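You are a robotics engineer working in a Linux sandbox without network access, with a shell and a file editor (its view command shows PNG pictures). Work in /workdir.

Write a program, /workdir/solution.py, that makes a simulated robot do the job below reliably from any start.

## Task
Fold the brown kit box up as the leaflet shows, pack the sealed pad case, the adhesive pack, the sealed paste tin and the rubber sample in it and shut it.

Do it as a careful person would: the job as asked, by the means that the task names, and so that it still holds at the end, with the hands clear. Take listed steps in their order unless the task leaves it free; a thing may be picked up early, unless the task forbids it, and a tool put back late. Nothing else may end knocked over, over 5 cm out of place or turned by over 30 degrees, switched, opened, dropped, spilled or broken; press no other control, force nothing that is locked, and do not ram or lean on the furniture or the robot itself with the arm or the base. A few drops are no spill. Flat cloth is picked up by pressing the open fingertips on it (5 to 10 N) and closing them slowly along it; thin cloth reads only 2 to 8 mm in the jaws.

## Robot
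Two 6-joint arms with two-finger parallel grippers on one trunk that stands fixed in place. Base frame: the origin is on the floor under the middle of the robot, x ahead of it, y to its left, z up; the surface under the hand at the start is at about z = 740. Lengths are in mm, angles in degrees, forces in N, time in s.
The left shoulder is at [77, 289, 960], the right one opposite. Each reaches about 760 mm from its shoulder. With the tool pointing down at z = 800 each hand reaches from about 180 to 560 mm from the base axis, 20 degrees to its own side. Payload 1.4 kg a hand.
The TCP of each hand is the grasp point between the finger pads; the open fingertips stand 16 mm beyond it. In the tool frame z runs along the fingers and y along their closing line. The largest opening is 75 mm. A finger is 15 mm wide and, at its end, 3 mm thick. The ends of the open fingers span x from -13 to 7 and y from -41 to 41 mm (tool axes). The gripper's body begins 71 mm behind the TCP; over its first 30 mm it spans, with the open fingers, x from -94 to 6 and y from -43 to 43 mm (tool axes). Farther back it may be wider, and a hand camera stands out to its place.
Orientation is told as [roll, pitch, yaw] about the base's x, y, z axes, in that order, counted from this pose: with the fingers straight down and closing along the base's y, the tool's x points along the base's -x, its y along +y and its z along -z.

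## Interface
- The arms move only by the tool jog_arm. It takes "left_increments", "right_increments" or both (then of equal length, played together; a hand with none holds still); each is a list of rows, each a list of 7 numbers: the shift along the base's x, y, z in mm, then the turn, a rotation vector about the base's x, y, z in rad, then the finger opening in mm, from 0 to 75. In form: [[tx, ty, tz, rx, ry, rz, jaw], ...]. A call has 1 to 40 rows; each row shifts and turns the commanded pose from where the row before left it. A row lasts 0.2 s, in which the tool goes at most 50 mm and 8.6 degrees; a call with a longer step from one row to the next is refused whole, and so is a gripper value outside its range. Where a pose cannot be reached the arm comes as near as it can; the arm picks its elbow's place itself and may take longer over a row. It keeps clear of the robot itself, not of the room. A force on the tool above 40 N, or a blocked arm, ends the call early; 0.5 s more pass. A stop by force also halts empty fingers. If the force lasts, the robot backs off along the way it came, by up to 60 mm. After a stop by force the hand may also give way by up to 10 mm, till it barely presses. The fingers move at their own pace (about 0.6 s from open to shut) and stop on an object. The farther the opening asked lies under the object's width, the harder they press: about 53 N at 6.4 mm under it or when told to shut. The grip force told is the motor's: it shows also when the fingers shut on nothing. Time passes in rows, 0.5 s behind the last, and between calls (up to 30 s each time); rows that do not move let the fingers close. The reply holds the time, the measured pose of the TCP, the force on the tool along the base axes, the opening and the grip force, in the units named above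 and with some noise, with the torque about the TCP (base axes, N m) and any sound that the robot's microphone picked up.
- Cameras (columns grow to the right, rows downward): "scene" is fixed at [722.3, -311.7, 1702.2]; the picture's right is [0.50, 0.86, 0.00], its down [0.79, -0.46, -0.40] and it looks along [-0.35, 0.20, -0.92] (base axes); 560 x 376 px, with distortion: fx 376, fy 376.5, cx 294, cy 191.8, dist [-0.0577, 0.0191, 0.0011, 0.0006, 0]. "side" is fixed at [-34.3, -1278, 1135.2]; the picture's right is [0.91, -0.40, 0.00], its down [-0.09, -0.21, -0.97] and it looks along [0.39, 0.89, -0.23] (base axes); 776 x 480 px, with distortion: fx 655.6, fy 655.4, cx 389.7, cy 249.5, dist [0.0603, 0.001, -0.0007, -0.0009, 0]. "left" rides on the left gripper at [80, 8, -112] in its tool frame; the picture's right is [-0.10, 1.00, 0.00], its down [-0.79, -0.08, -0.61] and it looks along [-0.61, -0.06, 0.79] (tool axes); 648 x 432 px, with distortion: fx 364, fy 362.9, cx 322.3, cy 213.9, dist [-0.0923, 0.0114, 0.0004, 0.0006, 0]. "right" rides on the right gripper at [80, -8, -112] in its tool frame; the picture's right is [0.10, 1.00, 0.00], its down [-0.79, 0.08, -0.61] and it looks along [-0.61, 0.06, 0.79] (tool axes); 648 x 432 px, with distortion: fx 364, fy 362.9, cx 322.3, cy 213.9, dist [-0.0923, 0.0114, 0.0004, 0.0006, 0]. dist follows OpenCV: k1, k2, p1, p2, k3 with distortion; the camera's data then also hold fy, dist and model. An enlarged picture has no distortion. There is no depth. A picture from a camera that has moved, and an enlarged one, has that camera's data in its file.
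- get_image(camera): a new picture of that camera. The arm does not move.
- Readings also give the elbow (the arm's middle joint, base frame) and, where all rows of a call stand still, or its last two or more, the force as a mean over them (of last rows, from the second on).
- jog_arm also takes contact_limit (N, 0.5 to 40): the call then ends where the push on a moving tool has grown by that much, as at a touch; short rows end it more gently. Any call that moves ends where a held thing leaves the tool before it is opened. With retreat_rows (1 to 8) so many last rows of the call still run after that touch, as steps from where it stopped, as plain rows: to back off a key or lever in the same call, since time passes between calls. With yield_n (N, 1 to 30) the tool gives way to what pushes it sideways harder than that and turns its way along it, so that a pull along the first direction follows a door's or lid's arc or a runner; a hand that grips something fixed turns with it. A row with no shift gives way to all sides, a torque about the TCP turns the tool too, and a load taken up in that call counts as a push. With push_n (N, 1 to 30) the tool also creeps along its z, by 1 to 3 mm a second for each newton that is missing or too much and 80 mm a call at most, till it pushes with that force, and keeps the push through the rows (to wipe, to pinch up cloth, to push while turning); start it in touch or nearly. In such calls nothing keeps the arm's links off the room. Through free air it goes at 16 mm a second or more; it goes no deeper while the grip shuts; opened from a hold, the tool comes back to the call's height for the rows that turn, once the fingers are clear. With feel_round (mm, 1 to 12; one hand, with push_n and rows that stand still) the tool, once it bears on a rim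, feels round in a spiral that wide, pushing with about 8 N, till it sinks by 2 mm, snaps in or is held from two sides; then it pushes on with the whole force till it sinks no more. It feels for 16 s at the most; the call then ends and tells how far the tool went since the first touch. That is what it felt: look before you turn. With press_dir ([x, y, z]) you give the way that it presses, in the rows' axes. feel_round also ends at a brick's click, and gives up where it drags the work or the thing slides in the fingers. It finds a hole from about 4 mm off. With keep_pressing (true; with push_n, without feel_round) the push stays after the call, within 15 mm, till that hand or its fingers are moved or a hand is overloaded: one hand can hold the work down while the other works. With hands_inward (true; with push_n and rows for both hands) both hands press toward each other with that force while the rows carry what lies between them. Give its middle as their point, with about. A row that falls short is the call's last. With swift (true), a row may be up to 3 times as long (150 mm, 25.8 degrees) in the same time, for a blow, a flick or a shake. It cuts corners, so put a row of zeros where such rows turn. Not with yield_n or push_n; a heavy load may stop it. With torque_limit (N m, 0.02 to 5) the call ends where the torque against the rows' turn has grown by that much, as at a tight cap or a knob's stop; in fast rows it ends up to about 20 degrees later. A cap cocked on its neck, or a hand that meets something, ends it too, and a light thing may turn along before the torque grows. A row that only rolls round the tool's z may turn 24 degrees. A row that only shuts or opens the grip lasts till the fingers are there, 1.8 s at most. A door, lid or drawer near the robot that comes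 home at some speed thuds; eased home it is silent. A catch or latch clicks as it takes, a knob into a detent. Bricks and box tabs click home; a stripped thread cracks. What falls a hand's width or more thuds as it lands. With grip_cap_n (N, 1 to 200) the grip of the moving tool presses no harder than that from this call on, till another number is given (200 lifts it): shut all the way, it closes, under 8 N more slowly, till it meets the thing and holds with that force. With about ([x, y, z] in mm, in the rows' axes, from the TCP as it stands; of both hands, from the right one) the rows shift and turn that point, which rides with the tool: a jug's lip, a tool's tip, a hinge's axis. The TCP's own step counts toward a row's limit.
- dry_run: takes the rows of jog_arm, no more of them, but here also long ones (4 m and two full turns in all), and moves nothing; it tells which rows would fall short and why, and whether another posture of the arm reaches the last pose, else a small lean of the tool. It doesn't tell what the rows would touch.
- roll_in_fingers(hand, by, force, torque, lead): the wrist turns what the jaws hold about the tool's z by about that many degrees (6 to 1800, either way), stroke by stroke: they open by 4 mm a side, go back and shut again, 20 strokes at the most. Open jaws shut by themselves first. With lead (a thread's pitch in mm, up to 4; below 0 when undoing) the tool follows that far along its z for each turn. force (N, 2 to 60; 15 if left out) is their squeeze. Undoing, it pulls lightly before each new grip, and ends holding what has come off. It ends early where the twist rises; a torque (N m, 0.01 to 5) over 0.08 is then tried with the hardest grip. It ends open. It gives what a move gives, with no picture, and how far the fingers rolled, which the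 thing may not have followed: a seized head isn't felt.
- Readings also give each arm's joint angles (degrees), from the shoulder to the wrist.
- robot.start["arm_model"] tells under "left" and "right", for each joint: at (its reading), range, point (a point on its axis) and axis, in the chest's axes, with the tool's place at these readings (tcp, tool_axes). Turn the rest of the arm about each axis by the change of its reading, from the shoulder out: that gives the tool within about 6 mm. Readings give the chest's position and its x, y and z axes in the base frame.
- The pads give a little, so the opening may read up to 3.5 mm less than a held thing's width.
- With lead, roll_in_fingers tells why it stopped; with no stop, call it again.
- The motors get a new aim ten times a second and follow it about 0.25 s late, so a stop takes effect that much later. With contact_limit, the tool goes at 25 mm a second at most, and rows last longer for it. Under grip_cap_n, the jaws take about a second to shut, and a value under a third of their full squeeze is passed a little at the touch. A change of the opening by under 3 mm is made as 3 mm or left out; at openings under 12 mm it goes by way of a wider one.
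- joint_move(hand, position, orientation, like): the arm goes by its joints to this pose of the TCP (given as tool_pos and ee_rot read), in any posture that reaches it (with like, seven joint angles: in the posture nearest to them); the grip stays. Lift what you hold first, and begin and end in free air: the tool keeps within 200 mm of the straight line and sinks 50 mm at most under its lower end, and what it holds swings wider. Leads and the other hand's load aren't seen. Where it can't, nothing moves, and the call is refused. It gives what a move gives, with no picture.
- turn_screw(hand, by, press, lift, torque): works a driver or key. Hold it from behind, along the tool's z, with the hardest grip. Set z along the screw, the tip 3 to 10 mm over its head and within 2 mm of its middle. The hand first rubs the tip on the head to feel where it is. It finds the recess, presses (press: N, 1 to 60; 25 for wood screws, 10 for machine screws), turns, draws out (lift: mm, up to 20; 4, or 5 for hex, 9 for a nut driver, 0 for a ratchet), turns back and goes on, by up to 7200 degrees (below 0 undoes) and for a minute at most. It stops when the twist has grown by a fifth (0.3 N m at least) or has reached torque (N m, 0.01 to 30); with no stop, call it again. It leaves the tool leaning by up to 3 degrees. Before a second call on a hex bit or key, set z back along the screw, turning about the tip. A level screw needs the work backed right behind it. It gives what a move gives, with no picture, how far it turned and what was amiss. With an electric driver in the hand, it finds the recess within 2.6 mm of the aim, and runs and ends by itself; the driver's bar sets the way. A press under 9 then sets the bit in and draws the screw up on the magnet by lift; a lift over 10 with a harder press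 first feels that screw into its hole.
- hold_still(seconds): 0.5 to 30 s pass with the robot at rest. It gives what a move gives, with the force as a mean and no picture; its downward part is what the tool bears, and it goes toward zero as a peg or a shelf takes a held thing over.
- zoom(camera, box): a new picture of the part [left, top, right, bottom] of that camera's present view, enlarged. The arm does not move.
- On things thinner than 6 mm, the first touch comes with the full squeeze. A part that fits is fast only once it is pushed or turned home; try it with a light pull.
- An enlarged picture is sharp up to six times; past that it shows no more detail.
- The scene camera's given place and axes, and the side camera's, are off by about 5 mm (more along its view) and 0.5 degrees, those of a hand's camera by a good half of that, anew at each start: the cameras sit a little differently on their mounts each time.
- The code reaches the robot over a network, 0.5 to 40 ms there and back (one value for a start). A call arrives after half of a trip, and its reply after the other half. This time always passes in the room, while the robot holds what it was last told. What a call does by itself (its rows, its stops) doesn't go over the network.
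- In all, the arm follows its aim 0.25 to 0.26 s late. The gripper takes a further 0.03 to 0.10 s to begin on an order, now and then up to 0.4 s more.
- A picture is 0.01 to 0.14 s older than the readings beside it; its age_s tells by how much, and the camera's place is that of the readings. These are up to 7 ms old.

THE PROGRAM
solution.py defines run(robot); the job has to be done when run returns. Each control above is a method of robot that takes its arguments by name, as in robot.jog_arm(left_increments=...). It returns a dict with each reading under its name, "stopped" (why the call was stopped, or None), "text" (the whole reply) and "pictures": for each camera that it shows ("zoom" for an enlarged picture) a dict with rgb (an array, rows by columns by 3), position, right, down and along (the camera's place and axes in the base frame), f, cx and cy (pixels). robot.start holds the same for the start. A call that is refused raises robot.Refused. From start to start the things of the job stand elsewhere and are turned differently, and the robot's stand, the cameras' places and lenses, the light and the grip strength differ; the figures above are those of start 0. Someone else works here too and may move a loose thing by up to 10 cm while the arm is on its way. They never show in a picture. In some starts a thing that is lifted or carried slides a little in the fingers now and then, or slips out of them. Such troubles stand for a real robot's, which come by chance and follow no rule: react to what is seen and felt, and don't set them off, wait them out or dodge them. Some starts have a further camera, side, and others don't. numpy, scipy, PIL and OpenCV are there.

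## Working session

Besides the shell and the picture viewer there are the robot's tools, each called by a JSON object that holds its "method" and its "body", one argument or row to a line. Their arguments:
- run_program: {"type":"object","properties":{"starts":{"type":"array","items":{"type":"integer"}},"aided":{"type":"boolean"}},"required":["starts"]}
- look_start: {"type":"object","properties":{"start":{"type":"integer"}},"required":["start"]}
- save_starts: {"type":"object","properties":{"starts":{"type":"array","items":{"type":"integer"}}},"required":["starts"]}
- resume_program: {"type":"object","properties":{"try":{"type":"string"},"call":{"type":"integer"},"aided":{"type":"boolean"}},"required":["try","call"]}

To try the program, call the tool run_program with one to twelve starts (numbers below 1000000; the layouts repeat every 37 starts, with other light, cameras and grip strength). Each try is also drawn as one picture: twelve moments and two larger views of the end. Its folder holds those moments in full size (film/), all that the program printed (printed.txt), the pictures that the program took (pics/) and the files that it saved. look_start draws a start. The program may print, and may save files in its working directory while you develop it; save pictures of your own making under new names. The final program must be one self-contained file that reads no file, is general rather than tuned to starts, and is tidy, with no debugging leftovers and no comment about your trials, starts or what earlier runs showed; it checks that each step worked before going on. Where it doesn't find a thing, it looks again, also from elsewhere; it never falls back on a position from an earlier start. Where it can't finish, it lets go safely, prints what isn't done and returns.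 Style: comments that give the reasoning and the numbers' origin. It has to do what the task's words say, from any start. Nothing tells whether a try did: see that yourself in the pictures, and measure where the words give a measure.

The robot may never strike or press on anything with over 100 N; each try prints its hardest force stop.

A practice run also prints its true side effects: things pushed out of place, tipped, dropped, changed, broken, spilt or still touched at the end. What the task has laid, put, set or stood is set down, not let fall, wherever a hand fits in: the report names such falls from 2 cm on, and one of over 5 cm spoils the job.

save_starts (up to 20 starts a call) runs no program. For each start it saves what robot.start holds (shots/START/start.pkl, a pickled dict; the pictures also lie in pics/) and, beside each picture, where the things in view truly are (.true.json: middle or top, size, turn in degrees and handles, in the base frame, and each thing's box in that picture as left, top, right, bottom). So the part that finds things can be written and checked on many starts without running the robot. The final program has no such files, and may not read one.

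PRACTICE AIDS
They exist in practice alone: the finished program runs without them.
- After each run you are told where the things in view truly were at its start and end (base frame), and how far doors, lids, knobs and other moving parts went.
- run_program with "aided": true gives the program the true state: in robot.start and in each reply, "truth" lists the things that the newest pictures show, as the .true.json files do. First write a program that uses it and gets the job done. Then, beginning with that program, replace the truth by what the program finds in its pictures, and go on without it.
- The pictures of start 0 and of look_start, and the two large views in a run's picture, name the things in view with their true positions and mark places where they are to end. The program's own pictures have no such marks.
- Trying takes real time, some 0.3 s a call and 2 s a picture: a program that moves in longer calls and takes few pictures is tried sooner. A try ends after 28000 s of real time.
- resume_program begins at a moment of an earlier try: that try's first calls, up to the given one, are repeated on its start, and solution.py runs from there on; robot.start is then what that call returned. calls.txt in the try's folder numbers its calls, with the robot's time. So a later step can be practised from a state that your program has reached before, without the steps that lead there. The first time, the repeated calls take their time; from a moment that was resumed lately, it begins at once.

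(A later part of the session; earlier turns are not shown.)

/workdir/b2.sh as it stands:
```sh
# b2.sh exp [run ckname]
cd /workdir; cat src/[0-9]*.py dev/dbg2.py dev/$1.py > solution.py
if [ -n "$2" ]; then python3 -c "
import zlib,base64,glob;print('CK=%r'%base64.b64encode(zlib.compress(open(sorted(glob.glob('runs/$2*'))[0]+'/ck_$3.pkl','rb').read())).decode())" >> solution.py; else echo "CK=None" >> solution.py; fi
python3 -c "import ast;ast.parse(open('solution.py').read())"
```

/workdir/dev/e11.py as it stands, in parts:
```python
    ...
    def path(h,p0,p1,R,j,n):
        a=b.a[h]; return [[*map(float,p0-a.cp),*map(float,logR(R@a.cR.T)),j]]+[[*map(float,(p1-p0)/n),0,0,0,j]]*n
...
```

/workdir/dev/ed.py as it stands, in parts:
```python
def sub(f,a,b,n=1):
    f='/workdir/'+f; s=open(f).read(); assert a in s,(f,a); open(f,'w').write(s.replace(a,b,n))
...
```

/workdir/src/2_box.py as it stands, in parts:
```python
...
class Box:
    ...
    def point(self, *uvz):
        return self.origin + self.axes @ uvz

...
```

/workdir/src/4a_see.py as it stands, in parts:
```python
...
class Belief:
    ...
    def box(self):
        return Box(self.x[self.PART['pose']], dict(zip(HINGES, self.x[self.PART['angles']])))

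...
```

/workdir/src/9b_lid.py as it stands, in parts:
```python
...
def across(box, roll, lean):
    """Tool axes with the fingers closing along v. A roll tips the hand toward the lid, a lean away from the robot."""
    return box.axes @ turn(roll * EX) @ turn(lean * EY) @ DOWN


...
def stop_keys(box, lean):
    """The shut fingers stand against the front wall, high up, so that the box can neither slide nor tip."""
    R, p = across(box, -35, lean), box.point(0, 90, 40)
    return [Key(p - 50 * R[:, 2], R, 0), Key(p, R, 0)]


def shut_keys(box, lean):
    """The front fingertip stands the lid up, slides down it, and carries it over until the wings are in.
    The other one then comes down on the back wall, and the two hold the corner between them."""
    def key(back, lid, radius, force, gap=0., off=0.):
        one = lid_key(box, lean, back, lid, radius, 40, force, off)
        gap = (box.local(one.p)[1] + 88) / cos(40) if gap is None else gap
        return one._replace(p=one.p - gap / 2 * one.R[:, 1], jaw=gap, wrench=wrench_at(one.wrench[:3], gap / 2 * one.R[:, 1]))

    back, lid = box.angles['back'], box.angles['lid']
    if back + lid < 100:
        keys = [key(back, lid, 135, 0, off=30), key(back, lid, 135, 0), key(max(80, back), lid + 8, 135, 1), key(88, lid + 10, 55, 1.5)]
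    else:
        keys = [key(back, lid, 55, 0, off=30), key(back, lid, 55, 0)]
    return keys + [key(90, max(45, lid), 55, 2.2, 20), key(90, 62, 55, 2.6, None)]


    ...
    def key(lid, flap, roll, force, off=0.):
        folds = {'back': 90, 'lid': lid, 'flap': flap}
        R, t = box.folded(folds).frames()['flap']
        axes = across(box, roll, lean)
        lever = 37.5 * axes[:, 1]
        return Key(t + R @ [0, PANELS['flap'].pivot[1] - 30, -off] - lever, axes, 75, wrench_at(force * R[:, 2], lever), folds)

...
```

```bash
cd /workdir; cat src/6_job.py src/7_pinch.py
```

```text
# ---------------------------------------------------------------- finding the blank

def view_key(room, hand, point, spin=0, tilt=0, side=0):
    """A pose over `point`, turned against the arm's plane as asked. If there is no room for that, the
    hand comes toward its shoulder and looks out from there."""
    toward = (shoulder(hand) - point) * [1, 1, 0]
    azimuth = atan(-toward[1], -toward[0])
    for share in np.arange(0, 1, .05):
        key = Key(point + toward * share / 2, tool(0, 40 * share, azimuth) @ DOWN @ tool(azimuth + spin, tilt, azimuth + side), 75)
        if room.margin(hand, [key]) > 10:
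            return key
    return None


def inspect(rig, hand, *names, sure=2.):
    """Looks from where most is learnt, until these creases are known to `sure` degrees."""
    room, belief, arm = rig.room, rig.belief, rig.arms[hand]
    rig.believe()
    for _ in range(4):
        middle = np.mean([room.box.crease(name)[0] for name in names] or [room.box.origin], 0) * [1, 1, 0] + TABLE * UP
        views = []
        for dx, dy, z, spin, tilt, side in belief.random.uniform([-120, -120, 75, -100, 0, 0], [80, 120, 190, 100, 40, 360], (90, 6)):
            p = middle + [dx, dy, z]
            key = Key(p, tool(atan(*(p - shoulder(hand))[1::-1]) + spin, tilt, side), 75)
            q, slack = link_angles(hand, key.p, key.R, arm.cal)
            if slack > 15 and (q > Q_LOW + 8).all() and (q < Q_HIGH - 8).all():
                views.append((belief.doubt_after(hand, key) + np.abs(q - arm.goal).max() / 120, key))
        for _, key in sorted(views, key=lambda view: view[0]):
            if room.margin(hand, [key], need=15) > 15 and rig.route(hand, key)[0] > 0:
                rig.travel(hand, key, 1)
                if rig.look(hand) and all(rig.belief.doubt(name) < sure for name in names):
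                    return
                break
        belief = rig.belief
    raise Trouble(f'cannot make out the box ({", ".join(names)})')


def spot(rig, picture, names=KINDS):
    """Notes where the things in this picture lie, and returns their names."""
    found = {name: find_thing(picture, *rig.belief.camera(picture), name) for name in names}
    found = {name: thing for name, thing in found.items() if thing is not None}
    rig.room.things.update(found)
    return set(found)


def survey(rig):
    """Finds the blank, and calibrates each arm on it: six views that turn every wrist joint both ways."""
    room, belief = rig.room, rig.belief
    pictures = [rig.picture(camera, rig.robot.start['pictures'][camera]) for camera in ('scene', 'right')]
    belief.search(pictures, 230, 56)
    for picture in pictures:
        belief.update(picture)
    rig.believe()
    room.bench = find_bench([(picture, *belief.camera(picture)) for picture in pictures], room.box)
    for hand in ('right', 'left'):
        rig.park(OTHER[hand])
        seen = 0
        for spin, tilt, side, v, z in ((0, 0, 0, 0, 150), (70, 20, 60, 20, 130), (30, 30, 0, -20, 120),
                                       (-30, 25, -70, 0, 130), (-75, 15, -40, 20, 110), (0, 20, 80, 30, 100)):
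            key = view_key(room, hand, room.box.point(-50, v + 20 * SIDE[hand], z), spin, tilt, side)
            if key is not None:
                rig.travel(hand, key, 2)
                pictures.append(rig.picture(hand))
                seen += rig.look(hand, pictures[-1]) is not None
        if seen < 4:
            raise Trouble(f'the {hand} camera did not find the blank')
    rig.travel('left', view_key(room, 'left', room.box.origin + [-60, 270, 200]), 1)
    close = spot(rig, rig.picture('left'))
    rig.park('left')
    pictures.append(rig.picture('scene'))
    rig.look('scene', pictures[-1])
    spot(rig, pictures[-1], set(KINDS) - close)
    room.bench = room.bench._replace(**dict(zip(('edge', 'back'), find_bench(
        [(picture, *rig.belief.camera(picture)) for picture in pictures], room.box))))


# ---------------------------------------------------------------- folding with one hand
# A crease keeps 0.55 of what it was bent beyond 11 degrees, and 0.65 if it is held there for 6 s. So each
# panel is lifted a little, then stood up, and then bent far past the upright.

DEPTH = {'near': 52.8, 'far': 52.8, 'near wing': 44.8, 'far wing': 44.8, 'flap': 45., 'top': 60.}
SPAN = {'near': (0, -60, 60), 'far': (0, -60, 60), 'flap': (0, -55, 55), 'near wing': (0, -30, 30), 'far wing': (0, -30, 30),
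        'top': (-50, 50)}    # the inner wall is taken by a tab
# The side walls end where their ears meet the blank. The wings have to stay square to pass between the side
# walls, and the flap well short of it, since its spring against the front wall is all that keeps the lid shut.
GOAL = {'near': 140, 'far': 140, 'near wing': 168, 'far wing': 168, 'flap': 92}
PRESS = 19.    # as much as the arm gives at full stretch without counting as blocked
LIFTED = 12.5    # from this angle on an edge stands high enough for a fingertip to get a hold
LEVEL = -3.    # this roll puts the outer fingertip on the bench while the inner one is on the card


def spring_back(angle):
    return .65 * max(angle - 11, 0)


def crease_moment(angle):
    """What a crease as long as a side wall's asks for: 3.5 N mm for each degree that it would spring back."""
    return 3.5 * (angle - spring_back(angle))


class Pinch:
    """A hand astride a crease. Places are (outward, up) from the crease. The inner fingertip,
    the anchor, pins the card; a roll of the hand lifts the outer one."""

    inset, press, clearance = 7., PRESS, 11.
    rolls = 40, 34, 28, 22

    def __init__(self, box, name, hand, along, flip, roll):
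        origin, self.axis = box.crease(name)
        self.origin = (origin + along * self.axis) * [1, 1, 0] + (TABLE + CARD / 2) * UP
        self.out = cross(UP, self.axis)
        self.name, self.hand, self.flip, self.roll = name, hand, flip, roll
        self.depth, self.start = DEPTH[name], max(box.angles[name], 0)
        self.touch = name, PANELS[name].parent, 'floor', 'inner', name + ' front ear', name + ' back ear'

    def span(self, roll, inset, angle):
        """The opening at which the outer finger just touches the panel."""
        if angle - roll <= 90:
            return inset * cos(roll) + self.depth * cos(angle - roll) + CARD / 2 * (sin(angle - roll) - sin(roll))
        return (inset * sin(angle) + CARD / 2 * (1 - cos(angle))) / sin(angle - roll)

    def key(self, roll, anchor, gap, angle, press=0., moment=0., jaw=None):
        """`press` bears on the anchor, and `moment` turns about it as the fold does."""
        closing = cos(roll) * self.out + sin(roll) * UP
        y, z = self.flip * closing, sin(roll) * self.out - cos(roll) * UP
        p = self.origin + anchor[0] * self.out + anchor[1] * UP + gap / 2 * closing
        wrench = wrench_at(-press * UP, -gap / 2 * closing) + np.r_[0, 0, 0, moment * self.axis]
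        return Key(p, np.stack([cross(y, z), y, z], 1), gap if jaw is None else jaw, wrench, {self.name: angle})

    def landing(self):
        """Hover, come close, touch and press. On a flat panel the outer fingertip takes a share of the
        push at first, so that it is sure to reach the bench."""
        wide = min(75, self.span(LEVEL, self.inset, self.start) + self.clearance)
        stages = ((25 + self.depth * sin(self.start), 0, 0), (4, 0, 0), (-2, 1, .5), (0, .6 * self.press, .3), (0, self.press, .12))
        return [self.key(LEVEL, (-self.inset, CARD / 2 + height), wide, self.start, press, -share * press * wide * (self.start < 20))
                for height, press, share in stages]

    def leaving(self, roll, inset, angle):
        return [self.key(turned, (-inset, CARD / 2 + height), 75, angle, press)
                for turned, height, press in ((roll, 0, 3), (roll / 2, 8, 0), (0, 22 + self.depth * sin(angle), 0))]

    def keys(self):
        return self.landing() + self.folding()


class Lift(Pinch):
    """The pad catches a flat panel's cut edge by only a millimetre, and creeps off it within seconds.
    With the anchor right on the crease the opening stays the same, so the roll can be quick."""

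    inset, squeeze = 3., 13

    def folding(self):
        gap = self.span(LEVEL, 0, self.start)
        return [self.key(roll, (0, CARD / 2), gap, self.start + roll - LEVEL, self.press - max(roll, 0) / 7,
                         2 * (roll - LEVEL) if roll > LEVEL else -.12 * self.press * gap, gap - 1.4)
                for roll in np.linspace(LEVEL, self.roll, 5)]

    def work(self, rig):
        arm, keys = rig.arms[self.hand], self.folding()
        arm.jaw = 0
        rig.move(self.hand, [keys[0]._replace(jaw=0)], 3, rest=5, grip_cap_n=self.squeeze)
        arm.jaw = arm.gap - .8
        keys = [key._replace(jaw=arm.jaw) for key in keys]
        rig.belief.folded(self.name, max(self.start, 10), 7)
        rig.move(self.hand, keys[1:], 14, rest=2, grip_cap_n=200)
        rig.move(self.hand, keys[2:3], 10)
        rig.move(self.hand, self.leaving(self.roll / 2, 3, 18))


class Climb(Pinch):
    """Once the edge stands 10 mm high, it sticks on the outer pad as the fingers shut, and the inner
    fingertip slides up the panel's face: the panel ends upright between the pads. Rolled further, it
    bends with the bench holding the rest of the blank down."""

    press = 10.
    rolls = 58, 52, 46, 40, 34, 28, 22

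    def __init__(self, box, name, hand, along, flip, roll):
        super().__init__(box, name, hand, along, flip, min(roll, GOAL[name] - 90))

    def landing(self):
        height = self.depth * sin(self.start) - 15
        if height < 5:
            return super().landing()
        return [self.key(0, (self.depth * cos(self.start) / 2 - 30, height + above), 60, self.start) for above in (40, 0, 0)]

    def on_face(self, angle, radius, side):
        return np.array([cos(angle), sin(angle)]) * radius + side * CARD / 2 * np.array([sin(angle), -cos(angle)])

    def clamped(self, roll, radius, press):
        angle = 90 + roll
        return self.key(roll, self.on_face(angle, radius, -1), CARD, angle, press,
                        crease_moment(angle) * (press > 0) - press * radius * sin(roll), 0)

    def folding(self, radius=32.):
        return [self.clamped(roll, radius, 3) for roll in np.linspace(0, self.roll, 4)]

    def work(self, rig):
        arm = rig.arms[self.hand]
        rig.belief.folded(self.name, (self.start + 45) / 2, 20)
        arm.jaw = 0
        if arm.wrench.any():
            rig.move(self.hand, [self.key(-2, (-1, CARD / 2), 24, self.start, self.press, jaw=0)], rest=2)
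        else:
            rig.move(self.hand, [self.clamped(0, self.depth - 15, 0)], 4, rest=3)
        for _ in range(2):    # the edge has carried the hand up, and does so further as the push eases
            radius = (arm.pose()[0] - self.origin) @ UP
            rig.move(self.hand, [self.clamped(-2, radius, 3)], 8)
        if not 1 < arm.gap < 4:
            raise Stopped(f'the {self.name} panel was not caught')
        radius = (arm.pose()[0] - self.origin) @ UP
        hoped, upright = spring_back(90 + self.roll), self.clamped(0, radius, 0)
        rig.belief.folded(self.name, hoped - 15, 15)
        rig.move(self.hand, self.folding(radius), 8)
        rig.wait(6)
        rig.belief.folded(self.name, hoped, 4)
        rig.move(self.hand, [upright], 10)
        out = upright.p + self.depth * cos(hoped) / 2 * self.out
        rig.move(self.hand, [Key(out, upright.R, 60)], 6, rest=1)
        rig.move(self.hand, [Key(out + (75 - radius) * UP, upright.R, 60)])


class Flatten(Pinch):
    """Where the wrist cannot roll far enough, the outer fingertip carries a standing panel over toward the
    anchor, keeping to one spot on it. A tilted fingertip holds with a friction of only 0.3, so the arm
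    pushes inward as well, as hard as the bench's friction (also 0.3) takes."""

    inset, press = 52., 18.
    rolls = 40, 35, 30

    def folding(self):
        keys, radius = [], self.inset * sin(self.roll)
        for angle in np.linspace(self.start, GOAL[self.name], 9):
            out = self.inset + radius * cos(angle) + CARD / 2 * sin(angle)
            up = radius * sin(angle) - CARD / 2 * (1 + cos(angle))
            roll = atan(up, out)
            gap = np.hypot(out, up) if angle - roll > 90 else min(75, self.span(roll, self.inset, angle))
            push = min(crease_moment(angle), 4 * (angle - self.start)) / radius
            key = self.key(roll, (-self.inset, CARD / 2), gap, angle, self.press, push * (radius + self.inset * cos(angle)))
            inward = wrench_at(-min(push * sin(angle), .32 * self.press) * self.out, -self.flip * gap / 2 * key.R[:, 1])
            keys.append(key._replace(wrench=key.wrench + inward))
        return keys

    def work(self, rig):
        keys, hoped = self.folding(), spring_back(GOAL[self.name])
        rig.belief.folded(self.name, (self.start + hoped) / 2, 12)
        for key in keys:
            rig.move(self.hand, [key], 8)
        rig.wait(6)
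        rig.move(self.hand, keys[:1:-1], 8)
        rig.move(self.hand, self.leaving(self.roll * .6, self.inset, hoped))


def plan_pinch(room, box, floor, name, enough=0.):
    """The best (kind, hand, along, flip, roll). Once a panel stands, only what takes it to `enough` will do."""
    def margin_of(grip, need):
        pinch = grip[0](box, name, *grip[1:])
        return min(pinch.origin[0] - room.bench.edge - 6,
                   room.margin(pinch.hand, pinch.keys(), pinch.touch, need, box=box, other=room.parked(OTHER[pinch.hand])))

    angle = box.angles[name]
    if angle < LIFTED:
        ways = [((Lift.rolls[0] - roll) / 3, Lift, roll) for roll in Lift.rolls]
    else:
        rolls = {min(roll, GOAL[name] - 90) for roll in Climb.rolls}
        ways = [((max(rolls) - roll) / 3, Climb, roll) for roll in rolls if angle < 50 or spring_back(90 + roll) >= enough]
        ways += [(3 + (Flatten.rolls[0] - roll) / 3, Flatten, roll) for roll in Flatten.rolls if angle >= 50 and 'wing' in name]
    return best([(cost + abs(along) / 50, (kind, hand, along, flip, roll)) for cost, kind, roll in ways
                 for hand, along, flip in product(HANDS if name == 'top' else ['right'], SPAN[name], (1, -1))], margin_of, floor)


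def arrive(rig, hand, key):
    """Goes to a pose over the work and looks from there, which takes out what is left of the arm's
    error. False if the box no longer lies where the move was planned for."""
    planned = rig.room.box
    rig.park(OTHER[hand])
    rig.travel(hand, key, 1)
    return rig.look(hand) is not None and norm(rig.room.box.local(key.p) - planned.local(key.p)) < 15


def pinch(rig, name, kind, *grip):
    hand = grip[0]
    if arrive(rig, hand, kind(rig.room.box, name, *grip).landing()[0]):
        action = kind(rig.room.box, name, *grip)
        try:
            rig.move(hand, action.landing()[1:2], rest=1)
            rig.settle(hand)
            rig.move(hand, action.landing()[2:], 4)
            action.work(rig)
        except Stopped as stop:
            print(stop)
            rig.escape(hand)
            rig.belief.moved(8)
        rig.belief.moved(9)
    inspect(rig, hand, name)


def wall_keys(box, name, along, flip, lean):
    """Over a standing wall, astride it, and shut on it. A wall that leans out is pulled upright."""
    origin, axis = box.crease(name)
    out = cross(UP, axis)
    R = turn(lean * out) @ np.stack([-flip * axis, flip * out, -UP], 1)
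    p = origin + along * axis + 32 * UP
    return [Key(p + 12 * out + 45 * UP, R, 75), Key(p + 12 * out, R, 75), Key(p + 4 * out, R, 30), Key(p, R, 0)]


def plan_shift(room, goal):
    def margin_of(grip, need):
        touch = grip[0], grip[0] + ' front ear', grip[0] + ' back ear', 'top', 'inner'
        return min(room.margin('right', wall_keys(box, *grip), touch, need, box=box, other=room.parked('left'))
                   for box in (room.box, Box(goal, room.box.angles)))

    walls = [name for name in ('near', 'far') if room.box.angles[name] > 50]
    return best([(abs(grip[1]) / 50 + abs(grip[3]) / 5, grip)
                 for grip in product(walls, (0, -50, 50), (1, -1), (0, 20, -20))], margin_of)[0]


def shift(rig, goal, grip):
    """Takes the box by a standing wall and slides it."""
    room, arm, planned = rig.room, rig.arms['right'], rig.room.box
    if arrive(rig, 'right', wall_keys(planned, *grip)[0]):
        keys = wall_keys(room.box, *grip)
        try:
            rig.move('right', keys[1:2])
            rig.move('right', keys[2:], 4, rest=3)
            if 1 < arm.gap < 5:
                keys = wall_keys(Box(goal, room.box.angles), *grip)
                rig.belief.moved(0, (goal + planned.pose) / 2)
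                rig.move('right', keys[3:], 6, rest=1)
                rig.belief.moved(0, goal)
            rig.move('right', keys[1:2], 6, rest=1, grip_cap_n=200)
            rig.move('right', keys[:1])
        except Stopped as stop:
            print(stop)
            rig.escape('right')
            rig.belief.moved(25)
        rig.belief.moved(8)
        rig.belief.folded(grip[0], planned.angles[grip[0]], 3)
    inspect(rig, 'right')


def make_room(rig, planner, *task, good=-1.):
    """A plan for the task. If there is no good one, the box is first slid to where there is."""
    room = rig.room
    for _ in range(3):
        plan, score = planner(room, room.box, -np.inf, *task)
        move, score = None, score + 3
        if plan is not None and score - 3 > good:
            break
        costs = [(norm((pose - room.box.pose) * [1, 1, 2]) / 50 + abs(pose[2]) / 6, pose) for pose in room.places()]
        for cost, pose in sorted(costs, key=lambda place: place[0]):
            there, gain = planner(room, Box(pose, room.box.angles), score + cost, *task)
            grip = there and plan_shift(room, pose)
            if grip:
                move, score = (pose, grip), gain - cost
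        if move is None:
            break
        shift(rig, *move)
        good = -12
    else:
        plan = planner(room, room.box, -np.inf, *task)[0]
    if plan is None:
        raise Trouble(f'no room for the hands ({task[0]})')
    return plan


def raise_panel(rig, name, enough):
    """Pinches a panel, in whichever way its angle allows, until it stays at the angle wanted."""
    for _ in range(8):
        if rig.room.box.angles[name] >= enough:
            return
        pinch(rig, name, *make_room(rig, plan_pinch, name, enough + 2))
    raise Trouble(f'the {name} panel does not stay up')


def raise_sides(rig):
    """The wall with more room comes first; the box can then be slid by it to make room for the other."""
    room = rig.room

    def ease(name):
        return min(plan_pinch(room, room.box.folded({name: angle}), -99, name)[1] for angle in (0, 20)) + 4 * (name == 'far')

    for name in sorted(('far', 'near'), key=ease, reverse=True):
        raise_panel(rig, name, 56)
```

```bash
cd /workdir; cat src/8_ears.py src/9_front.py src/4b_things.py dev/dbg2.py dev/y6.py dev/z2.py dev/z3.py
```

```text
# ---------------------------------------------------------------- the ears

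EARS = [name for name in HINGES if name.endswith(' ear')]
# How far an ear is turned, and how far it has to stay in. A rising wall pushes the front ears further in,
# as the side walls can still give. Behind, it would jam under an ear that is 3 degrees short of square.
EAR_TURN = {name: (168, 87.5) if 'back' in name else (150, 70) for name in EARS}


def ear_keys(box, name, hand, flip, lead):
    """Over an ear, astride it, shut on it, turned round its crease, and off it. The shutting fingers may
    already bend it by `lead`, which also turns the box by a quarter of that. The hand presses the side wall
    down along its whole length, so that the box does not turn along."""
    wall, (s, t), start = PANELS[name].parent, np.sign(PANELS[name].pivot[:2]), box.angles[name]
    goal = EAR_TURN[name][0]

    def place(lean, angle, height):
        R, origin = box.folded({wall: lean, name: angle}).frames()[name]
        return origin + R @ [s * (91.5 + height), t * (83.3 + 44 + 4 * flip), CARD / 2], R

    def key(angle, jaw, press=0.):
        p, R = place(89, angle, 32)
        x, z = flip * t * R[:, 1], -s * R[:, 0]
        return Key(p, np.stack([x, cross(z, x), z], 1), jaw, wrench_at(-press * UP, box.crease(wall)[0] - p), {name: min(angle, goal)})

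    rest = min(spring_back(goal), 92)
    first, last = key(start + lead, 0), key(rest, 40)
    astride = Key(place(box.angles[wall], start, 40)[0] * [1, 1, 0] + first.p[2] * UP, first.R, 50)
    return ([astride._replace(p=astride.p + 45 * UP), astride, first]
            + [key(angle, 0, 12) for angle in np.linspace(start + lead, goal + lead / 4, 8)]
            + [key(angle, 0, press) for angle, press in ((rest + 45, 8), (rest + 20, 5), (rest, 0))] + [last, last._replace(p=last.p + 50 * UP)])


def plan_ear(room, box, floor, name):
    def margin_of(grip, need):
        return room.margin(grip[0], ear_keys(box, name, *grip), (name, PANELS[name].parent), need, room.parked(OTHER[grip[0]]), box)

    return best([(grip[2] / 10 + (grip[0] == 'left'), grip) for grip in product(HANDS, (1, -1), (0, 15, 30))], margin_of, floor)


def fold_ear(rig, name, grip):
    hand, wall = grip[0], PANELS[name].parent
    if arrive(rig, hand, ear_keys(rig.room.box, name, *grip)[0]):
        keys = ear_keys(rig.room.box, name, *grip)
        try:
            rig.move(hand, keys[1:2])
            rig.move(hand, keys[2:3], 4, rest=3)
            if rig.arms[hand].gap < 1:
                raise Stopped(f'the {name} was not caught')
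            rig.belief.folded(name, EAR_TURN[name][1] + 6, 10)
            rig.move(hand, keys[3:11], 14)
            rig.wait(7 if 'back' in name else 3)
            rig.move(hand, keys[11:14], 14)
            rig.move(hand, keys[14:15], rest=2)
            rig.move(hand, keys[15:])
        except Stopped as stop:
            print(stop)
            rig.escape(hand)
        rig.belief.moved(10)
        rig.belief.folded(wall, rig.room.box.angles[wall], 3)
    inspect(rig, hand, name, sure=3)


def fold_ears(rig):
    """The ear with most room goes first, so that the box is slid as seldom as can be."""
    room = rig.room
    for _ in range(10):
        left = [name for name in EARS if room.box.angles[name] < EAR_TURN[name][1]]
        if not left:
            return
        name = max(left, key=lambda name: plan_ear(room, room.box, -99, name)[1])
        fold_ear(rig, name, make_room(rig, plan_ear, name))
    raise Trouble('the ears do not stay folded in')


# ---------------------------------------------------------------- the front wall, with two hands

def hold_keys(box, *grip):
    """Shut on a side wall, keeping it upright and pressing it on the bench."""
    keys = wall_keys(box, *grip)
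    origin, axis = box.crease(grip[0])
    keys[-1] = keys[-1]._replace(R=turn(-2 * axis) @ keys[-1].R)
    return keys + [keys[-1]._replace(wrench=wrench_at(-12 * UP, box.crease(grip[0])[0] - keys[-1].p), folds={grip[0]: 90})]


def plan_hold(room, box, floor, work, touch):
    """The best way for the right hand to hold the box while the left one goes through `work`."""
    def margin_of(grip, need):
        keys = hold_keys(box, *grip)
        margin = room.margin('right', keys, [grip[0]], need, room.parked('left'), box)
        if margin < need:
            return margin
        return min(margin, room.margin('left', work, touch, need, room.arms['right'].shape(keys[-1]), box))

    return best([(abs(grip[1]) / 25 + abs(grip[3]) / 10, grip)
                 for grip in product(('near', 'far'), (0, 30, -30), (1, -1), (0, 20, -20, 35, -35))], margin_of, floor)


def hold(rig, grip):
    if not arrive(rig, 'right', hold_keys(rig.room.box, *grip)[0]):
        return False
    keys = hold_keys(rig.room.box, *grip)
    rig.move('right', keys[1:2])
    rig.move('right', keys[2:4], 4, rest=3)
    rig.move('right', keys[4:])
    rig.belief.folded(grip[0], 89, 2)
    rig.belief.moved(3)
    return 1 < rig.arms['right'].gap < 5


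def let_go(rig, grip):
    keys = hold_keys(rig.room.box, *grip)
    rig.move('right', [rig.arms['right'].key()._replace(wrench=np.zeros(6))])
    rig.move('right', keys[1:2], 6, rest=1)
    rig.move('right', keys[:1])


def front_keys(box, along, flip, lean, tilt):
    """The inner fingertip goes under the lifted edge of the inner wall and carries it round. The front wall
    has the longer lever and rises first. Then the other finger comes behind it, and the two roll the inner
    wall over the ears and squeeze it home."""
    u, v = box.axes[:, 0], box.axes[:, 1]
    start = box.angles['top'] + box.angles['inner']

    def key(front, top, inner, radius, roll, gap, force, outward=0., inward=0., off=0.):
        folds = {'front': front, 'top': top, 'inner': inner}
        R, t = box.folded(folds).frames()['inner']
        tip = t + R @ [along, PANELS['inner'].pivot[1] + radius, -off]
        turned = turn(-roll * u) @ turn(lean * v)
        y, z = turned @ v, -turned @ UP
        gap = (88 - box.local(tip)[1]) / cos(roll) if gap is None else gap
        return Key(tip + gap / 2 * y, np.stack([flip * cross(y, z), flip * y, z], 1), gap,
                   wrench_at(R @ [0, outward, force], -gap / 2 * y) + wrench_at(-inward * v, gap / 2 * y), folds)

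    def level(out, height, push=0.):
        return key(0, start, 0, 0, tilt, 0, 0)._replace(p=box.point(along, 139.5 + out, height), wrench=wrench_at(push * (UP - v)))

    edge, low = 57.2 * cos(start), np.clip(57.2 * sin(start) - 9, 4, 9)
    keys = [level(edge + 45, 65), level(edge + 14, low + 2), level(edge - 4, low), level(14, 9, 2)]
    #                               front top inner radius roll gap force outward inward off
    keys += [key(*row) for row in ((12, 30, 4, 10, tilt, 0, 3.2, .5, .5, 2), (30, 28, 2, 10, tilt, 0, 4.5, .5, 0, 2),
                                   (55, 28, 2, 10, tilt, 0, 4, .3, 0, 2), (85, 28, 2, 10, tilt, 15, 3.5, 0, 0, 1),
                                   (87, 55, 6, 10, 30, 30, 11, -2.5), (87, 80, 10, 10, 25, 34, 17, -2), (87, 94, 13, 10, 22, 34, 21),
                                   (89, 75, 6, 12, 25, 34, 6), (89, 70, 6, 30, 25, None, 4, 2, 2), (89, 85, 22, 30, 12, None, 9),
                                   (89, 85, 55, 30, 0, None, 7, 3, 7), (89, 85, 80, 30, 0, None, 7, 4, 9), (89, 88, 92, 30, 0, None, 7, 4, 9))]
    shut = keys[-1]._replace(jaw=6, wrench=wrench_at(-1 * v - 10 * UP))
    free = Key(shut.p, shut.R, 40, folds=shut.folds)
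    return keys + [shut, free, free._replace(p=free.p + 60 * UP)]


def plan_front(room, box, floor, name):
    touch = 'front', 'top', 'inner', 'near front ear', 'far front ear'

    def margin_of(grip, need):
        return room.margin('left', front_keys(box, *grip), touch, need, room.parked('right'), box)

    grip, score = best([(abs(grip[0]) / 20 + abs(grip[2]) / 8 + (42 - grip[3]) / 6, grip)
                        for grip in product((0, -30), (1, -1), (0, -15, -30), (42, 30))], margin_of, floor)
    if grip is None:
        return None, floor
    pin, other = plan_hold(room, box, floor, front_keys(box, *grip), touch)
    return pin and (grip, pin), min(score, other)


# ---------------------------------------------------------------- seeing the things and the bench

# Sizes as measured in pictures. A hue is the direction of (log R/G, log G/B) from the bench's grey,
# and `tint` about half its length; the card lies at 45 degrees, between the tin and the pack.
Kind = namedtuple('Kind', 'size round hue leeway tint')
KINDS = {'pad case': Kind((62, 46, 18), False, 223, 25, .13), 'adhesive pack': Kind((75, 32, 20), False, 82, 20, .3),
         'paste tin': Kind((46, 46, 19), True, 2, 20, .22), 'rubber sample': Kind((40, 40, 18), True, 145, 25, .19)}
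COMPASS = np.stack([cos(np.arange(0, 360, 15)), sin(np.arange(0, 360, 15))], 1)


class Thing:
    def __init__(self, name, pose, foot=TABLE):
        self.name, self.pose, self.size = name, np.array(pose, float), np.array(KINDS[name].size, float)
        self.middle = np.array([*pose[:2], foot + self.size[2] / 2])
        self.axes = turn(pose[2] * UP)

    def rim(self, level=0.):
        """Points round its side: at the top for level 1, at the foot for -1."""
        rim = COMPASS if KINDS[self.name].round else COMPASS / np.abs(COMPASS).max(1, keepdims=True)
        return self.middle + np.c_[rim, np.full(len(rim), level)] * self.size / 2 @ self.axes.T

    def distance(self, points):
        local = (points - self.middle) @ self.axes
        out = np.abs(local) - self.size / 2
        if KINDS[self.name].round:
            out = np.stack([norm(local[..., :2]) - self.size[0] / 2, out[..., 2]], -1)
        return norm(np.maximum(out, 0)) + np.minimum(out.max(-1), 0)


def patches(picture, name):
    """The outlines of the patches that have this thing's colour."""
    kind, colour = KINDS[name], -np.diff(picture.logs)
    grey = (norm(colour) < .15) & (picture.light > np.log(60)) & (picture.free > 0)
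    colour = colour - (np.median(colour[grey], 0) if grey.any() else 0)
    like = (np.abs(wrap(atan(colour[..., 1], colour[..., 0]) - kind.hue)) < kind.leeway) & (norm(colour) > kind.tint)
    like = cv2.morphologyEx((like & (picture.free > 0)).astype(np.uint8), cv2.MORPH_CLOSE, np.ones((5, 5)))
    outlines = cv2.findContours(like, cv2.RETR_EXTERNAL, cv2.CHAIN_APPROX_SIMPLE)[0]
    return [outline[:, 0].astype(float) for outline in outlines if cv2.contourArea(outline) > 25]


def on_level(picture, pixel, eye, axes, z):
    ray = axes @ [*((pixel - picture.centre) / picture.f), 1]
    return eye + ray * (z - eye[2]) / min(ray[2], -.05)


def find_thing(picture, eye, axes, name, foot=TABLE):
    """Fits the thing's shape to each patch by how far both reach in 24 directions. Other things of its
    colour, and the thing itself when it is partly hidden, don't fit."""
    best = 1, None
    for outline in patches(picture, name):
        reach = (outline @ COMPASS.T).max(0) + .5
        middle = on_level(picture, (outline.min(0) + outline.max(0)) / 2, eye, axes, foot + 10)
        pixel_mm = (middle - eye) @ axes[:, 2] / picture.f
        if not 30 < np.ptp(outline, axis=0).max() * pixel_mm < 120 or np.abs(middle[:2] - [430, 0]).max() > 480:
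            continue

        def misses(pose):
            thing = Thing(name, pose, foot)
            seen = (np.r_[thing.rim(1), thing.rim(-1)] - eye) @ axes
            miss = ((picture.f * seen[:, :2] / seen[:, 2:] + picture.centre) @ COMPASS.T).max(0) - reach
            return miss - np.clip(miss.mean(), -1, 1)    # blur swells or shrinks a patch by a pixel

        for yaw in [0] if KINDS[name].round else [0, 45, 90, 135]:
            fit = least_squares(misses, [*middle[:2], yaw], diff_step=1e-4, max_nfev=15)
            miss = np.sqrt(np.mean(fit.fun ** 2)) / (.8 + 1 / pixel_mm)
            if miss < best[0]:
                best = miss, Thing(name, fit.x, foot)
    return best[1]


def find_step(views, box, image, xs, ys):
    """The steps in `image` along lines across the bench, as the median over each line, where neither
    card nor arms cover it."""
    points = np.stack(np.broadcast_arrays(xs[:, None], ys, TABLE), -1)
    bare = np.min(list(box.distances(points).values()), 0) > 12
    steps = []
    for picture, eye, axes in views:
        before, behind = (picture.pixels(points + dx * EX, eye, axes) for dx in (-5, 5))
        seen = bare & (np.minimum(sample(picture.free, before), sample(picture.free, behind)) > .99)
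        steps.append(np.where(seen, sample(image(picture), behind) - sample(image(picture), before), np.nan))
    steps = [line[~np.isnan(line)] for line in np.concatenate(steps, 1)]
    return np.array([np.median(line) if len(line) > 10 else 0. for line in steps])


def find_bench(views, box):
    """The bench's edge shows as a step in brightness, and the leaflet's foot, 347 mm behind it, as one
    in colour. Both run across in front of the robot."""
    x, y = box.pose[:2]
    xs = np.arange(x - 215, x - 90, 2)
    edge = np.abs(find_step(views, box, lambda picture: picture.light, xs, np.arange(y - 330, y + 300, 6)))
    foot = find_step(views, box, lambda picture: picture.tan, xs + 347, np.arange(y - 130, y + 130, 4))
    edge = xs[(np.sqrt(edge) + 2 * np.sqrt(foot.clip(0))).argmax()]
    return Bench(edge, edge + 347, y - 350)

import pickle,base64,time,zlib
np.set_printoptions(precision=1,suppress=True,linewidth=200)
TN={'right side':'near','left side':'far','right front ear':'near front ear','right back ear':'near back ear','left front ear':'far front ear','left back ear':'far back ear',
 'front wall':'front','wall top':'top','inner wall':'inner','back wall':'back','lid':'lid','lid flap':'flap','right lid wing':'near wing','left lid wing':'far wing'}
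DBG=dict(trace=None,looks=False)
class Counted:
    def __init__(s,r,n0): s._r=r; s.n=n0; s.start=r.start; s.Refused=r.Refused; s.T={}; s.note(r.start)
    def note(s,rep):
        s.now={t['name']:t for t in rep.get('truth',[])}; s.T.update(s.now); s.t=rep.get('time_s',getattr(s,'t',0))
        for k,v in rep.items():
            if 'sound' in k or 'hear' in k or 'micro' in k: print('   SOUND',k,v,s.t)
    def __getattr__(s,k):
        f=getattr(s._r,k)
        def g(**kw):
            s.n+=1; rep=f(**kw); s.note(rep); return rep
        return g
def hinges(b,now=False): return {TN[n[14:]]:t['now'] for n,t in (b.robot.now if now else b.robot.T).items() if 'now' in t and n[14:] in TN}
def short(n): return ''.join(w[0] for w in n.split()) if ' ' in n else n
def ang(b,*names):
    d=hinges(b); return ' '.join('%s=%.0f'%(short(n),d[n]) for n in (names or [n for n in HINGES if abs(d.get(n,0))>1.5]) if n in d)
def errs(b):
    d=hinges(b,True); a=b.room.box.angles.get
    return ' '.join('%s:%.0f/%.0f~%.0f'%(short(n),a(n),d[n],b.belief.doubt(n)) for n in d if abs(a(n)-d[n])>3.5 and abs(a(n)-d[n])>1.5*b.belief.doubt(n))
def ck(b,name):
    pickle.dump(dict(n=b.robot.n,a={h:b.arms[h].__dict__ for h in HANDS},T=b.robot.T,x=b.belief.x,P=b.belief.P,bench=tuple(b.room.bench),extra=getattr(b,'extra',{}),things={k:t.__dict__ for k,t in b.room.things.items()}),open('ck_%s.pkl'%name,'wb')); print('CK',name,b.robot.n)
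def restore(b,st):
    b.arms={}; b.clicks=0; b.extra=st['extra']
    for h in HANDS: b.arms[h]=Arm.__new__(Arm); b.arms[h].__dict__.update(st['a'][h])
    b.room=Room(b.arms); b.belief=Belief(); b.belief.x,b.belief.P=st['x'],st['P']; b.room.bench=Bench(*st['bench']); b.believe()
    for k,d in st.get('things',{}).items(): b.room.things[k]=Thing.__new__(Thing); b.room.things[k].__dict__.update(d)
def rig(robot):
    st=pickle.loads(zlib.decompress(base64.b64decode(CK))) if CK else None
    r=Counted(robot,st['n'] if st else 0)
    if st is None:
        b=Rig(r); survey(b); ck(b,'cal'); return b
    b=Rig.__new__(Rig); b.robot=r; b.reply=robot.start; r.T={**st['T'],**r.T}; restore(b,st)
    return b
_send,_update,_look=Rig.send,Belief.update,Rig.look
def _s(b,h,*a,**k):
    try: _send(b,h,*a,**k)
    finally:
        t=DBG['trace'] and DBG['trace'](b)
        if t: print('  ',t)
LOG=[]
def _u(bel,pic,*a,**k):
    x,P=bel.x.copy(),bel.P.copy(); f=_update(bel,pic,*a,**k); LOG.append((pic.camera,pic.links,np.packbits(pic.free>0),x,P.astype(np.float32),bel.x.copy(),DBG.get('n'))); return f
_picture=Rig.picture
def _p(b,*a,**k): p=_picture(b,*a,**k); DBG['n']=(p.position,hinges(b,True)); return p
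def _l(b,cam,*a,**k):
    f=_look(b,cam,*a,**k); e=errs(b)
    if DBG['looks'] or f is None or e and DBG.get('errs'): print('   look',b.robot.n,cam,'%.2f'%f.share if f else 'FAILED',e)
    if len(LOG)%10==0: dump()
    return f
def dump(): open('looks.pkl','wb').write(zlib.compress(pickle.dumps(LOG)))
Rig.send,Belief.update,Rig.look,Rig.picture=_s,_u,_l,_p
CAMS={}
def zoom_at(b,cam,P,half):
    if cam not in CAMS: CAMS[cam]=b.robot.get_image(camera=cam)['pictures'][cam]
    pic=CAMS[cam]; C=(P-pic['position'])@np.stack([pic['right'],pic['down'],pic['along']],1); u,v=pic['f']*C[:2]/C[2]+[pic['cx'],pic['cy']]; w=half*pic['f']/C[2]; a=pic['rgb'].shape[0]/pic['rgb'].shape[1]
    return b.robot.zoom(camera=cam,box=[float(u-w),float(v-w*a),float(u+w),float(v+w*a)])['pictures']['zoom']
def state(b,h,name):
    A=b.arms[h]; p,R=A.pose(); o,ax=b.room.box.crease(name); out,up=cross(UP,ax),UP; e=R[:,1]*np.sign(R[:,1]@out); i=p-e*A.gap/2-o
    return 'r%.0f i%.0f,%.0f gap%.1f g%.0f F%.0f a%.0f'%(atan(e@up,e@out),-i@out,i@up+1.5,A.gap,A.grip,-A.force()[2],hinges(b).get(name,np.nan))
def tipzoom(b,h,out,half=22,both=False):
    A=b.arms[h]; R=A.pose()[1]; s=0 if both else np.sign(R[:,1]@out); place,axes=MOUNT[h]; pic=b.robot.start.get('pictures',{}).get(h) or dict(f=364,cx=322,cy=214)
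    C=(np.array([0,s*A.gap/2,-4.])-place)@axes; u,v=pic['f']*C[:2]/C[2]+[pic['cx'],pic['cy']]; w=half*pic['f']/C[2]
    b.robot.zoom(camera=h,box=[float(u-w),float(v-w*2/3),float(u+w),float(v+w*2/3)])

MODE=[0]
def tpose(b):
    t=b.robot.T.get('brown kit box'); return np.r_[t['centre'][:2],wrap(t['yaw']+180)] if t and 'yaw' in t else np.zeros(3)
def logged(f,label,what):
    def g(b,*a):
        p0=tpose(b); S=[]; mv=b.move
        def move(h,*x,**k):
            try: mv(h,*x,**k)
            finally: A=b.arms[h]; S.append('%.0f/%.0f/%s'%(A.gap,A.grip,what(b,a,p0)))
        b.move=move
        try: return f(b,*a)
        finally: del b.move; print(label(*a),'|',*S,'=>',what(b,a,p0),'d',*np.round(tpose(b)-p0).astype(int),'t%.0f'%b.robot.t)
    return g
def hs(b,*n): d=hinges(b); return ','.join('%.0f'%d.get(k,np.nan) for k in n)
pinch=logged(pinch,lambda n,k,*g:'%s %s %s'%(k.__name__,short(n),g),lambda b,a,p:hs(b,*(('front','top','inner') if a[0]=='top' else a[:1])))
shift=logged(shift,lambda g,grip:'shift %s %s'%(g.round(),grip),lambda b,a,p:hs(b,a[1][0]))
fold_ear=logged(fold_ear,lambda n,g:'ear %s %s'%(short(n),g),lambda b,a,p:hs(b,a[0],PANELS[a[0]].parent)+',y%.0f'%(tpose(b)-p)[2])
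def truthify(b,*names):
    d=hinges(b)
    for n in names or d: b.belief.folded(n,d[n],1.5)
    b.belief.moved(4); b.believe()
def mv(b,h,ks,*a,**k):
    for _ in range(3):
        try: return b.move(h,ks,*a,**k)
        except Stopped as e:
            print(str(e)[:70])
            if 'held thing' not in str(e): return
def closeview(b,h,P,want,n=1500):
    """pose whose camera sees P from about direction `want` (from P to camera)"""
    rg=np.random.default_rng(0); arm=b.arms[h]; place,axes=MOUNT[h]; out=[]
    for dx,dy,z,spin,tilt,side in rg.uniform([-150,-200,0,-180,0,0],[150,50,150,180,45,360],(n*4,6)):
        p=P+[dx,dy,z]; R=tool(spin,tilt,side); c=p+R@place; C=(P-c)@(R@axes)
        if C[2]<50 or abs(C[0]/C[2])>.6 or not -.45<C[1]/C[2]<.1: continue
        d=norm(c-P); out.append((d+600*(1-(c-P)@want/d),Key(p,R,75)))
    for s,k in sorted(out,key=lambda o:o[0]):
        if b.room.margin(h,[k],need=15)>15 and b.route(h,k)[0]>8: print('view',round(s)); return k
def hz(b,h,P,half):
    pic=b.picture(h); eye,axes=b.belief.camera(pic); C=(P-eye)@axes; u,v=364*C[:2]/C[2]+[322,214]; w=half*364/C[2]
    b.robot.zoom(camera=h,box=[float(u-w),float(v-w*2/3),float(u+w),float(v+w*2/3)])
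def H(b): d=hinges(b); return ','.join('%.1f'%d[k] for k in ('front','top','inner','near','far'))
def run(robot):
    b=rig(robot)
    if 'ears' not in b.extra:
        b.look('scene'); raise_sides(b)
        for n in ('far','near'): raise_panel(b,n,77)
        ck(b,'sides'); raise_panel(b,'top',LIFTED); ck(b,'walls'); fold_ears(b); print(ang(b)); b.extra['ears']=1; ck(b,'ears')
    grip,pin=(-30, 1, -15, 42), ('far', 0, 1, 0); print(grip,pin)
    print(hold(b,pin)); b.travel('left',front_keys(b.room.box,*grip)[0],1); b.look('left')
    keys=front_keys(b.room.box,*grip); A=b.arms['left']; p0=tpose(b)
    for i,k in enumerate(keys[1:]):
        try: b.move('left',[k],6,rest=1 if i<7 else 15 if i==10 else 3)
        except Stopped as e: print(e); break
        p,R=A.pose(); i>2 and print(i+1,hs(b,'front','top','inner','near','far','near front ear','far front ear'),'A',b.room.box.local(p-R[:,1]*grip[1]*A.gap/2).round(),'err',(b.room.box.axes.T@(p-k.p)).round(),'g%.0f/%.0f'%(A.gap,A.grip),(tpose(b)-p0).any()*(tpose(b)-p0))
        if i in(8,10,13): zoom_at(b,'scene',b.room.box.point(0,90,30),150)
    let_go(b,pin); b.park('left'); print(ang(b)); ck(b,'front'); zoom_at(b,'scene',b.room.box.point(0,50,30),150)
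def pkeys(box,along,lean,roll,v0=79.5):
    u,v=box.axes[:,0],box.axes[:,1]
    R=turn(roll*u)@turn(lean*v)@tool(box.pose[2]-90); p=box.point(along,v0,57.5)
    return [Key(p-40*R[:,2],R,0),Key(p+6*UP,R,0),Key(p,R,0,wrench_at(-3*UP))]+[Key(p,R,0,wrench_at(-f*UP)) for f in (8,12,16,20,24,28,32)]
def run(robot):
    b=rig(robot); L,A=b.arms['left'],b.arms['right']; box=b.room.box; room=b.room
    opts=[]; print('lag',A.aim-A.q); A.restart()
    for g in product((55,65,75),(15,25,35),(0,10,-10)):
        m=room.margin('right',pkeys(box,*g)[:7],('front','top','inner','far','far front ear')); opts.append((round(m,1),g,min(room.why,key=room.why.get)))
    print(sorted(opts)[::-1][:4]); g=(65,15,10)
    b.travel('right',pkeys(box,*g)[0],1); b.look('right'); box=b.room.box
    k=L.key(); mv(b,'left',[k._replace(jaw=8.5,wrench=wrench_at(-3*UP))],rest=3); print('L',L.gap,L.grip,H(b))
    for i,k in enumerate(pkeys(box,*g)[1:]):
        try: b.move('right',[k],5,rest=2)
        except Stopped as e: print(str(e)[:100]); break
        if i==0: b.settle('right')
        print(i,H(b),box.local(A.pose()[0]),'F%.0f'%-A.force()[2],b.reply['right_contact_force'],L.gap,L.grip,[x for x in b.reply['text'].split('\n') if 'lick' in x or 'ound' in x])
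        if i==2: tipzoom(b,'right',UP,30,True)
    ck(b,'pressed')
    mv(b,'right',pkeys(box,*g)[2::-1]); print('off',H(b))
    k=L.key(); mv(b,'left',[k._replace(jaw=35,wrench=np.zeros(6))],rest=3); print('open',H(b))
    mv(b,'left',[k._replace(p=k.p+70*UP,jaw=35,wrench=np.zeros(6))]); b.picture('right'); b.picture('scene'); print('end',H(b))
def pkeys(box,along,lean,roll,v0=79.5,yaw=-90):
    u,v=box.axes[:,0],box.axes[:,1]
    R=turn(roll*u)@turn(lean*v)@tool(box.pose[2]+yaw); p=box.point(along,v0,57.5)
    return [Key(p-40*R[:,2],R,0),Key(p+6*UP,R,0),Key(p,R,0,wrench_at(-3*UP))]+[Key(p,R,0,wrench_at(-f*UP)) for f in (8,12,16,20,24,28,32)]
def snd(b): return [x for x in b.reply['text'].split('\n') if 'lick' in x or 'ound' in x]
def run(robot):
    b=rig(robot); L,A=b.arms['left'],b.arms['right']; box=b.room.box; room=b.room; g=(65,15,10)
    mv(b,'right',pkeys(box,*g)[2::-1]); k=L.key(); mv(b,'left',[k._replace(jaw=35,wrench=np.zeros(6))],rest=3)
    mv(b,'left',[k._replace(p=k.p+70*UP,jaw=35,wrench=np.zeros(6))]); b.picture('scene'); truthify(b); b.park('left'); g=(0,0,0,78.5,90)
    b.travel('right',pkeys(box,*g)[0],1); b.look('right'); box=b.room.box; ck(b,'latched')
    for i,k in enumerate(pkeys(box,*g)[1:]):
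        try: b.move('right',[k],5,rest=2)
        except Stopped as e: print(str(e)[:200]); break
        if i==0: b.settle('right')
        print(i,H(b),box.local(A.pose()[0]),b.reply['right_contact_force'][2],snd(b))
    b.wait(10); print(H(b),snd(b))
    mv(b,'right',pkeys(box,*g)[2::-1]); b.picture('right'); print('off',H(b)); b.wait(30); b.picture('right'); print(H(b)); ck(b,'front')
```

```bash
cd /workdir; cat dev/ed.py; python3 - <<'E'
import sys; sys.path.insert(0,'dev')
from ed import *
sub('src/9b_lid.py',"""    return keys + [key(90, max(45, lid), 55, 2.2, 20), key(90, 62, 55, 2.6, None)]""",
"""    return keys + [key(90, max(42, lid), 50, 2, 20), key(90, max(42, lid), 50, 2, 75), key(90, 62, 50, 1.8, 75), key(90, 62, 50, 1.8, None)]""")
sub('src/9b_lid.py',"across(box, -35, lean), box.point(0, 90, 40)","across(box, -42, lean), box.point(0, 90, 38)")
E
sh b2.sh z8 089 up
```

```text
def sub(f,a,b,n=1):
    f='/workdir/'+f; s=open(f).read(); assert a in s,(f,a); open(f,'w').write(s.replace(a,b,n))
def cut(f,a,b,new):
    f='/workdir/'+f; s=open(f).read(); i=s.index(a); j=s.index(b,i) if b else len(s); open(f,'w').write(s[:i]+new+s[j:])
```

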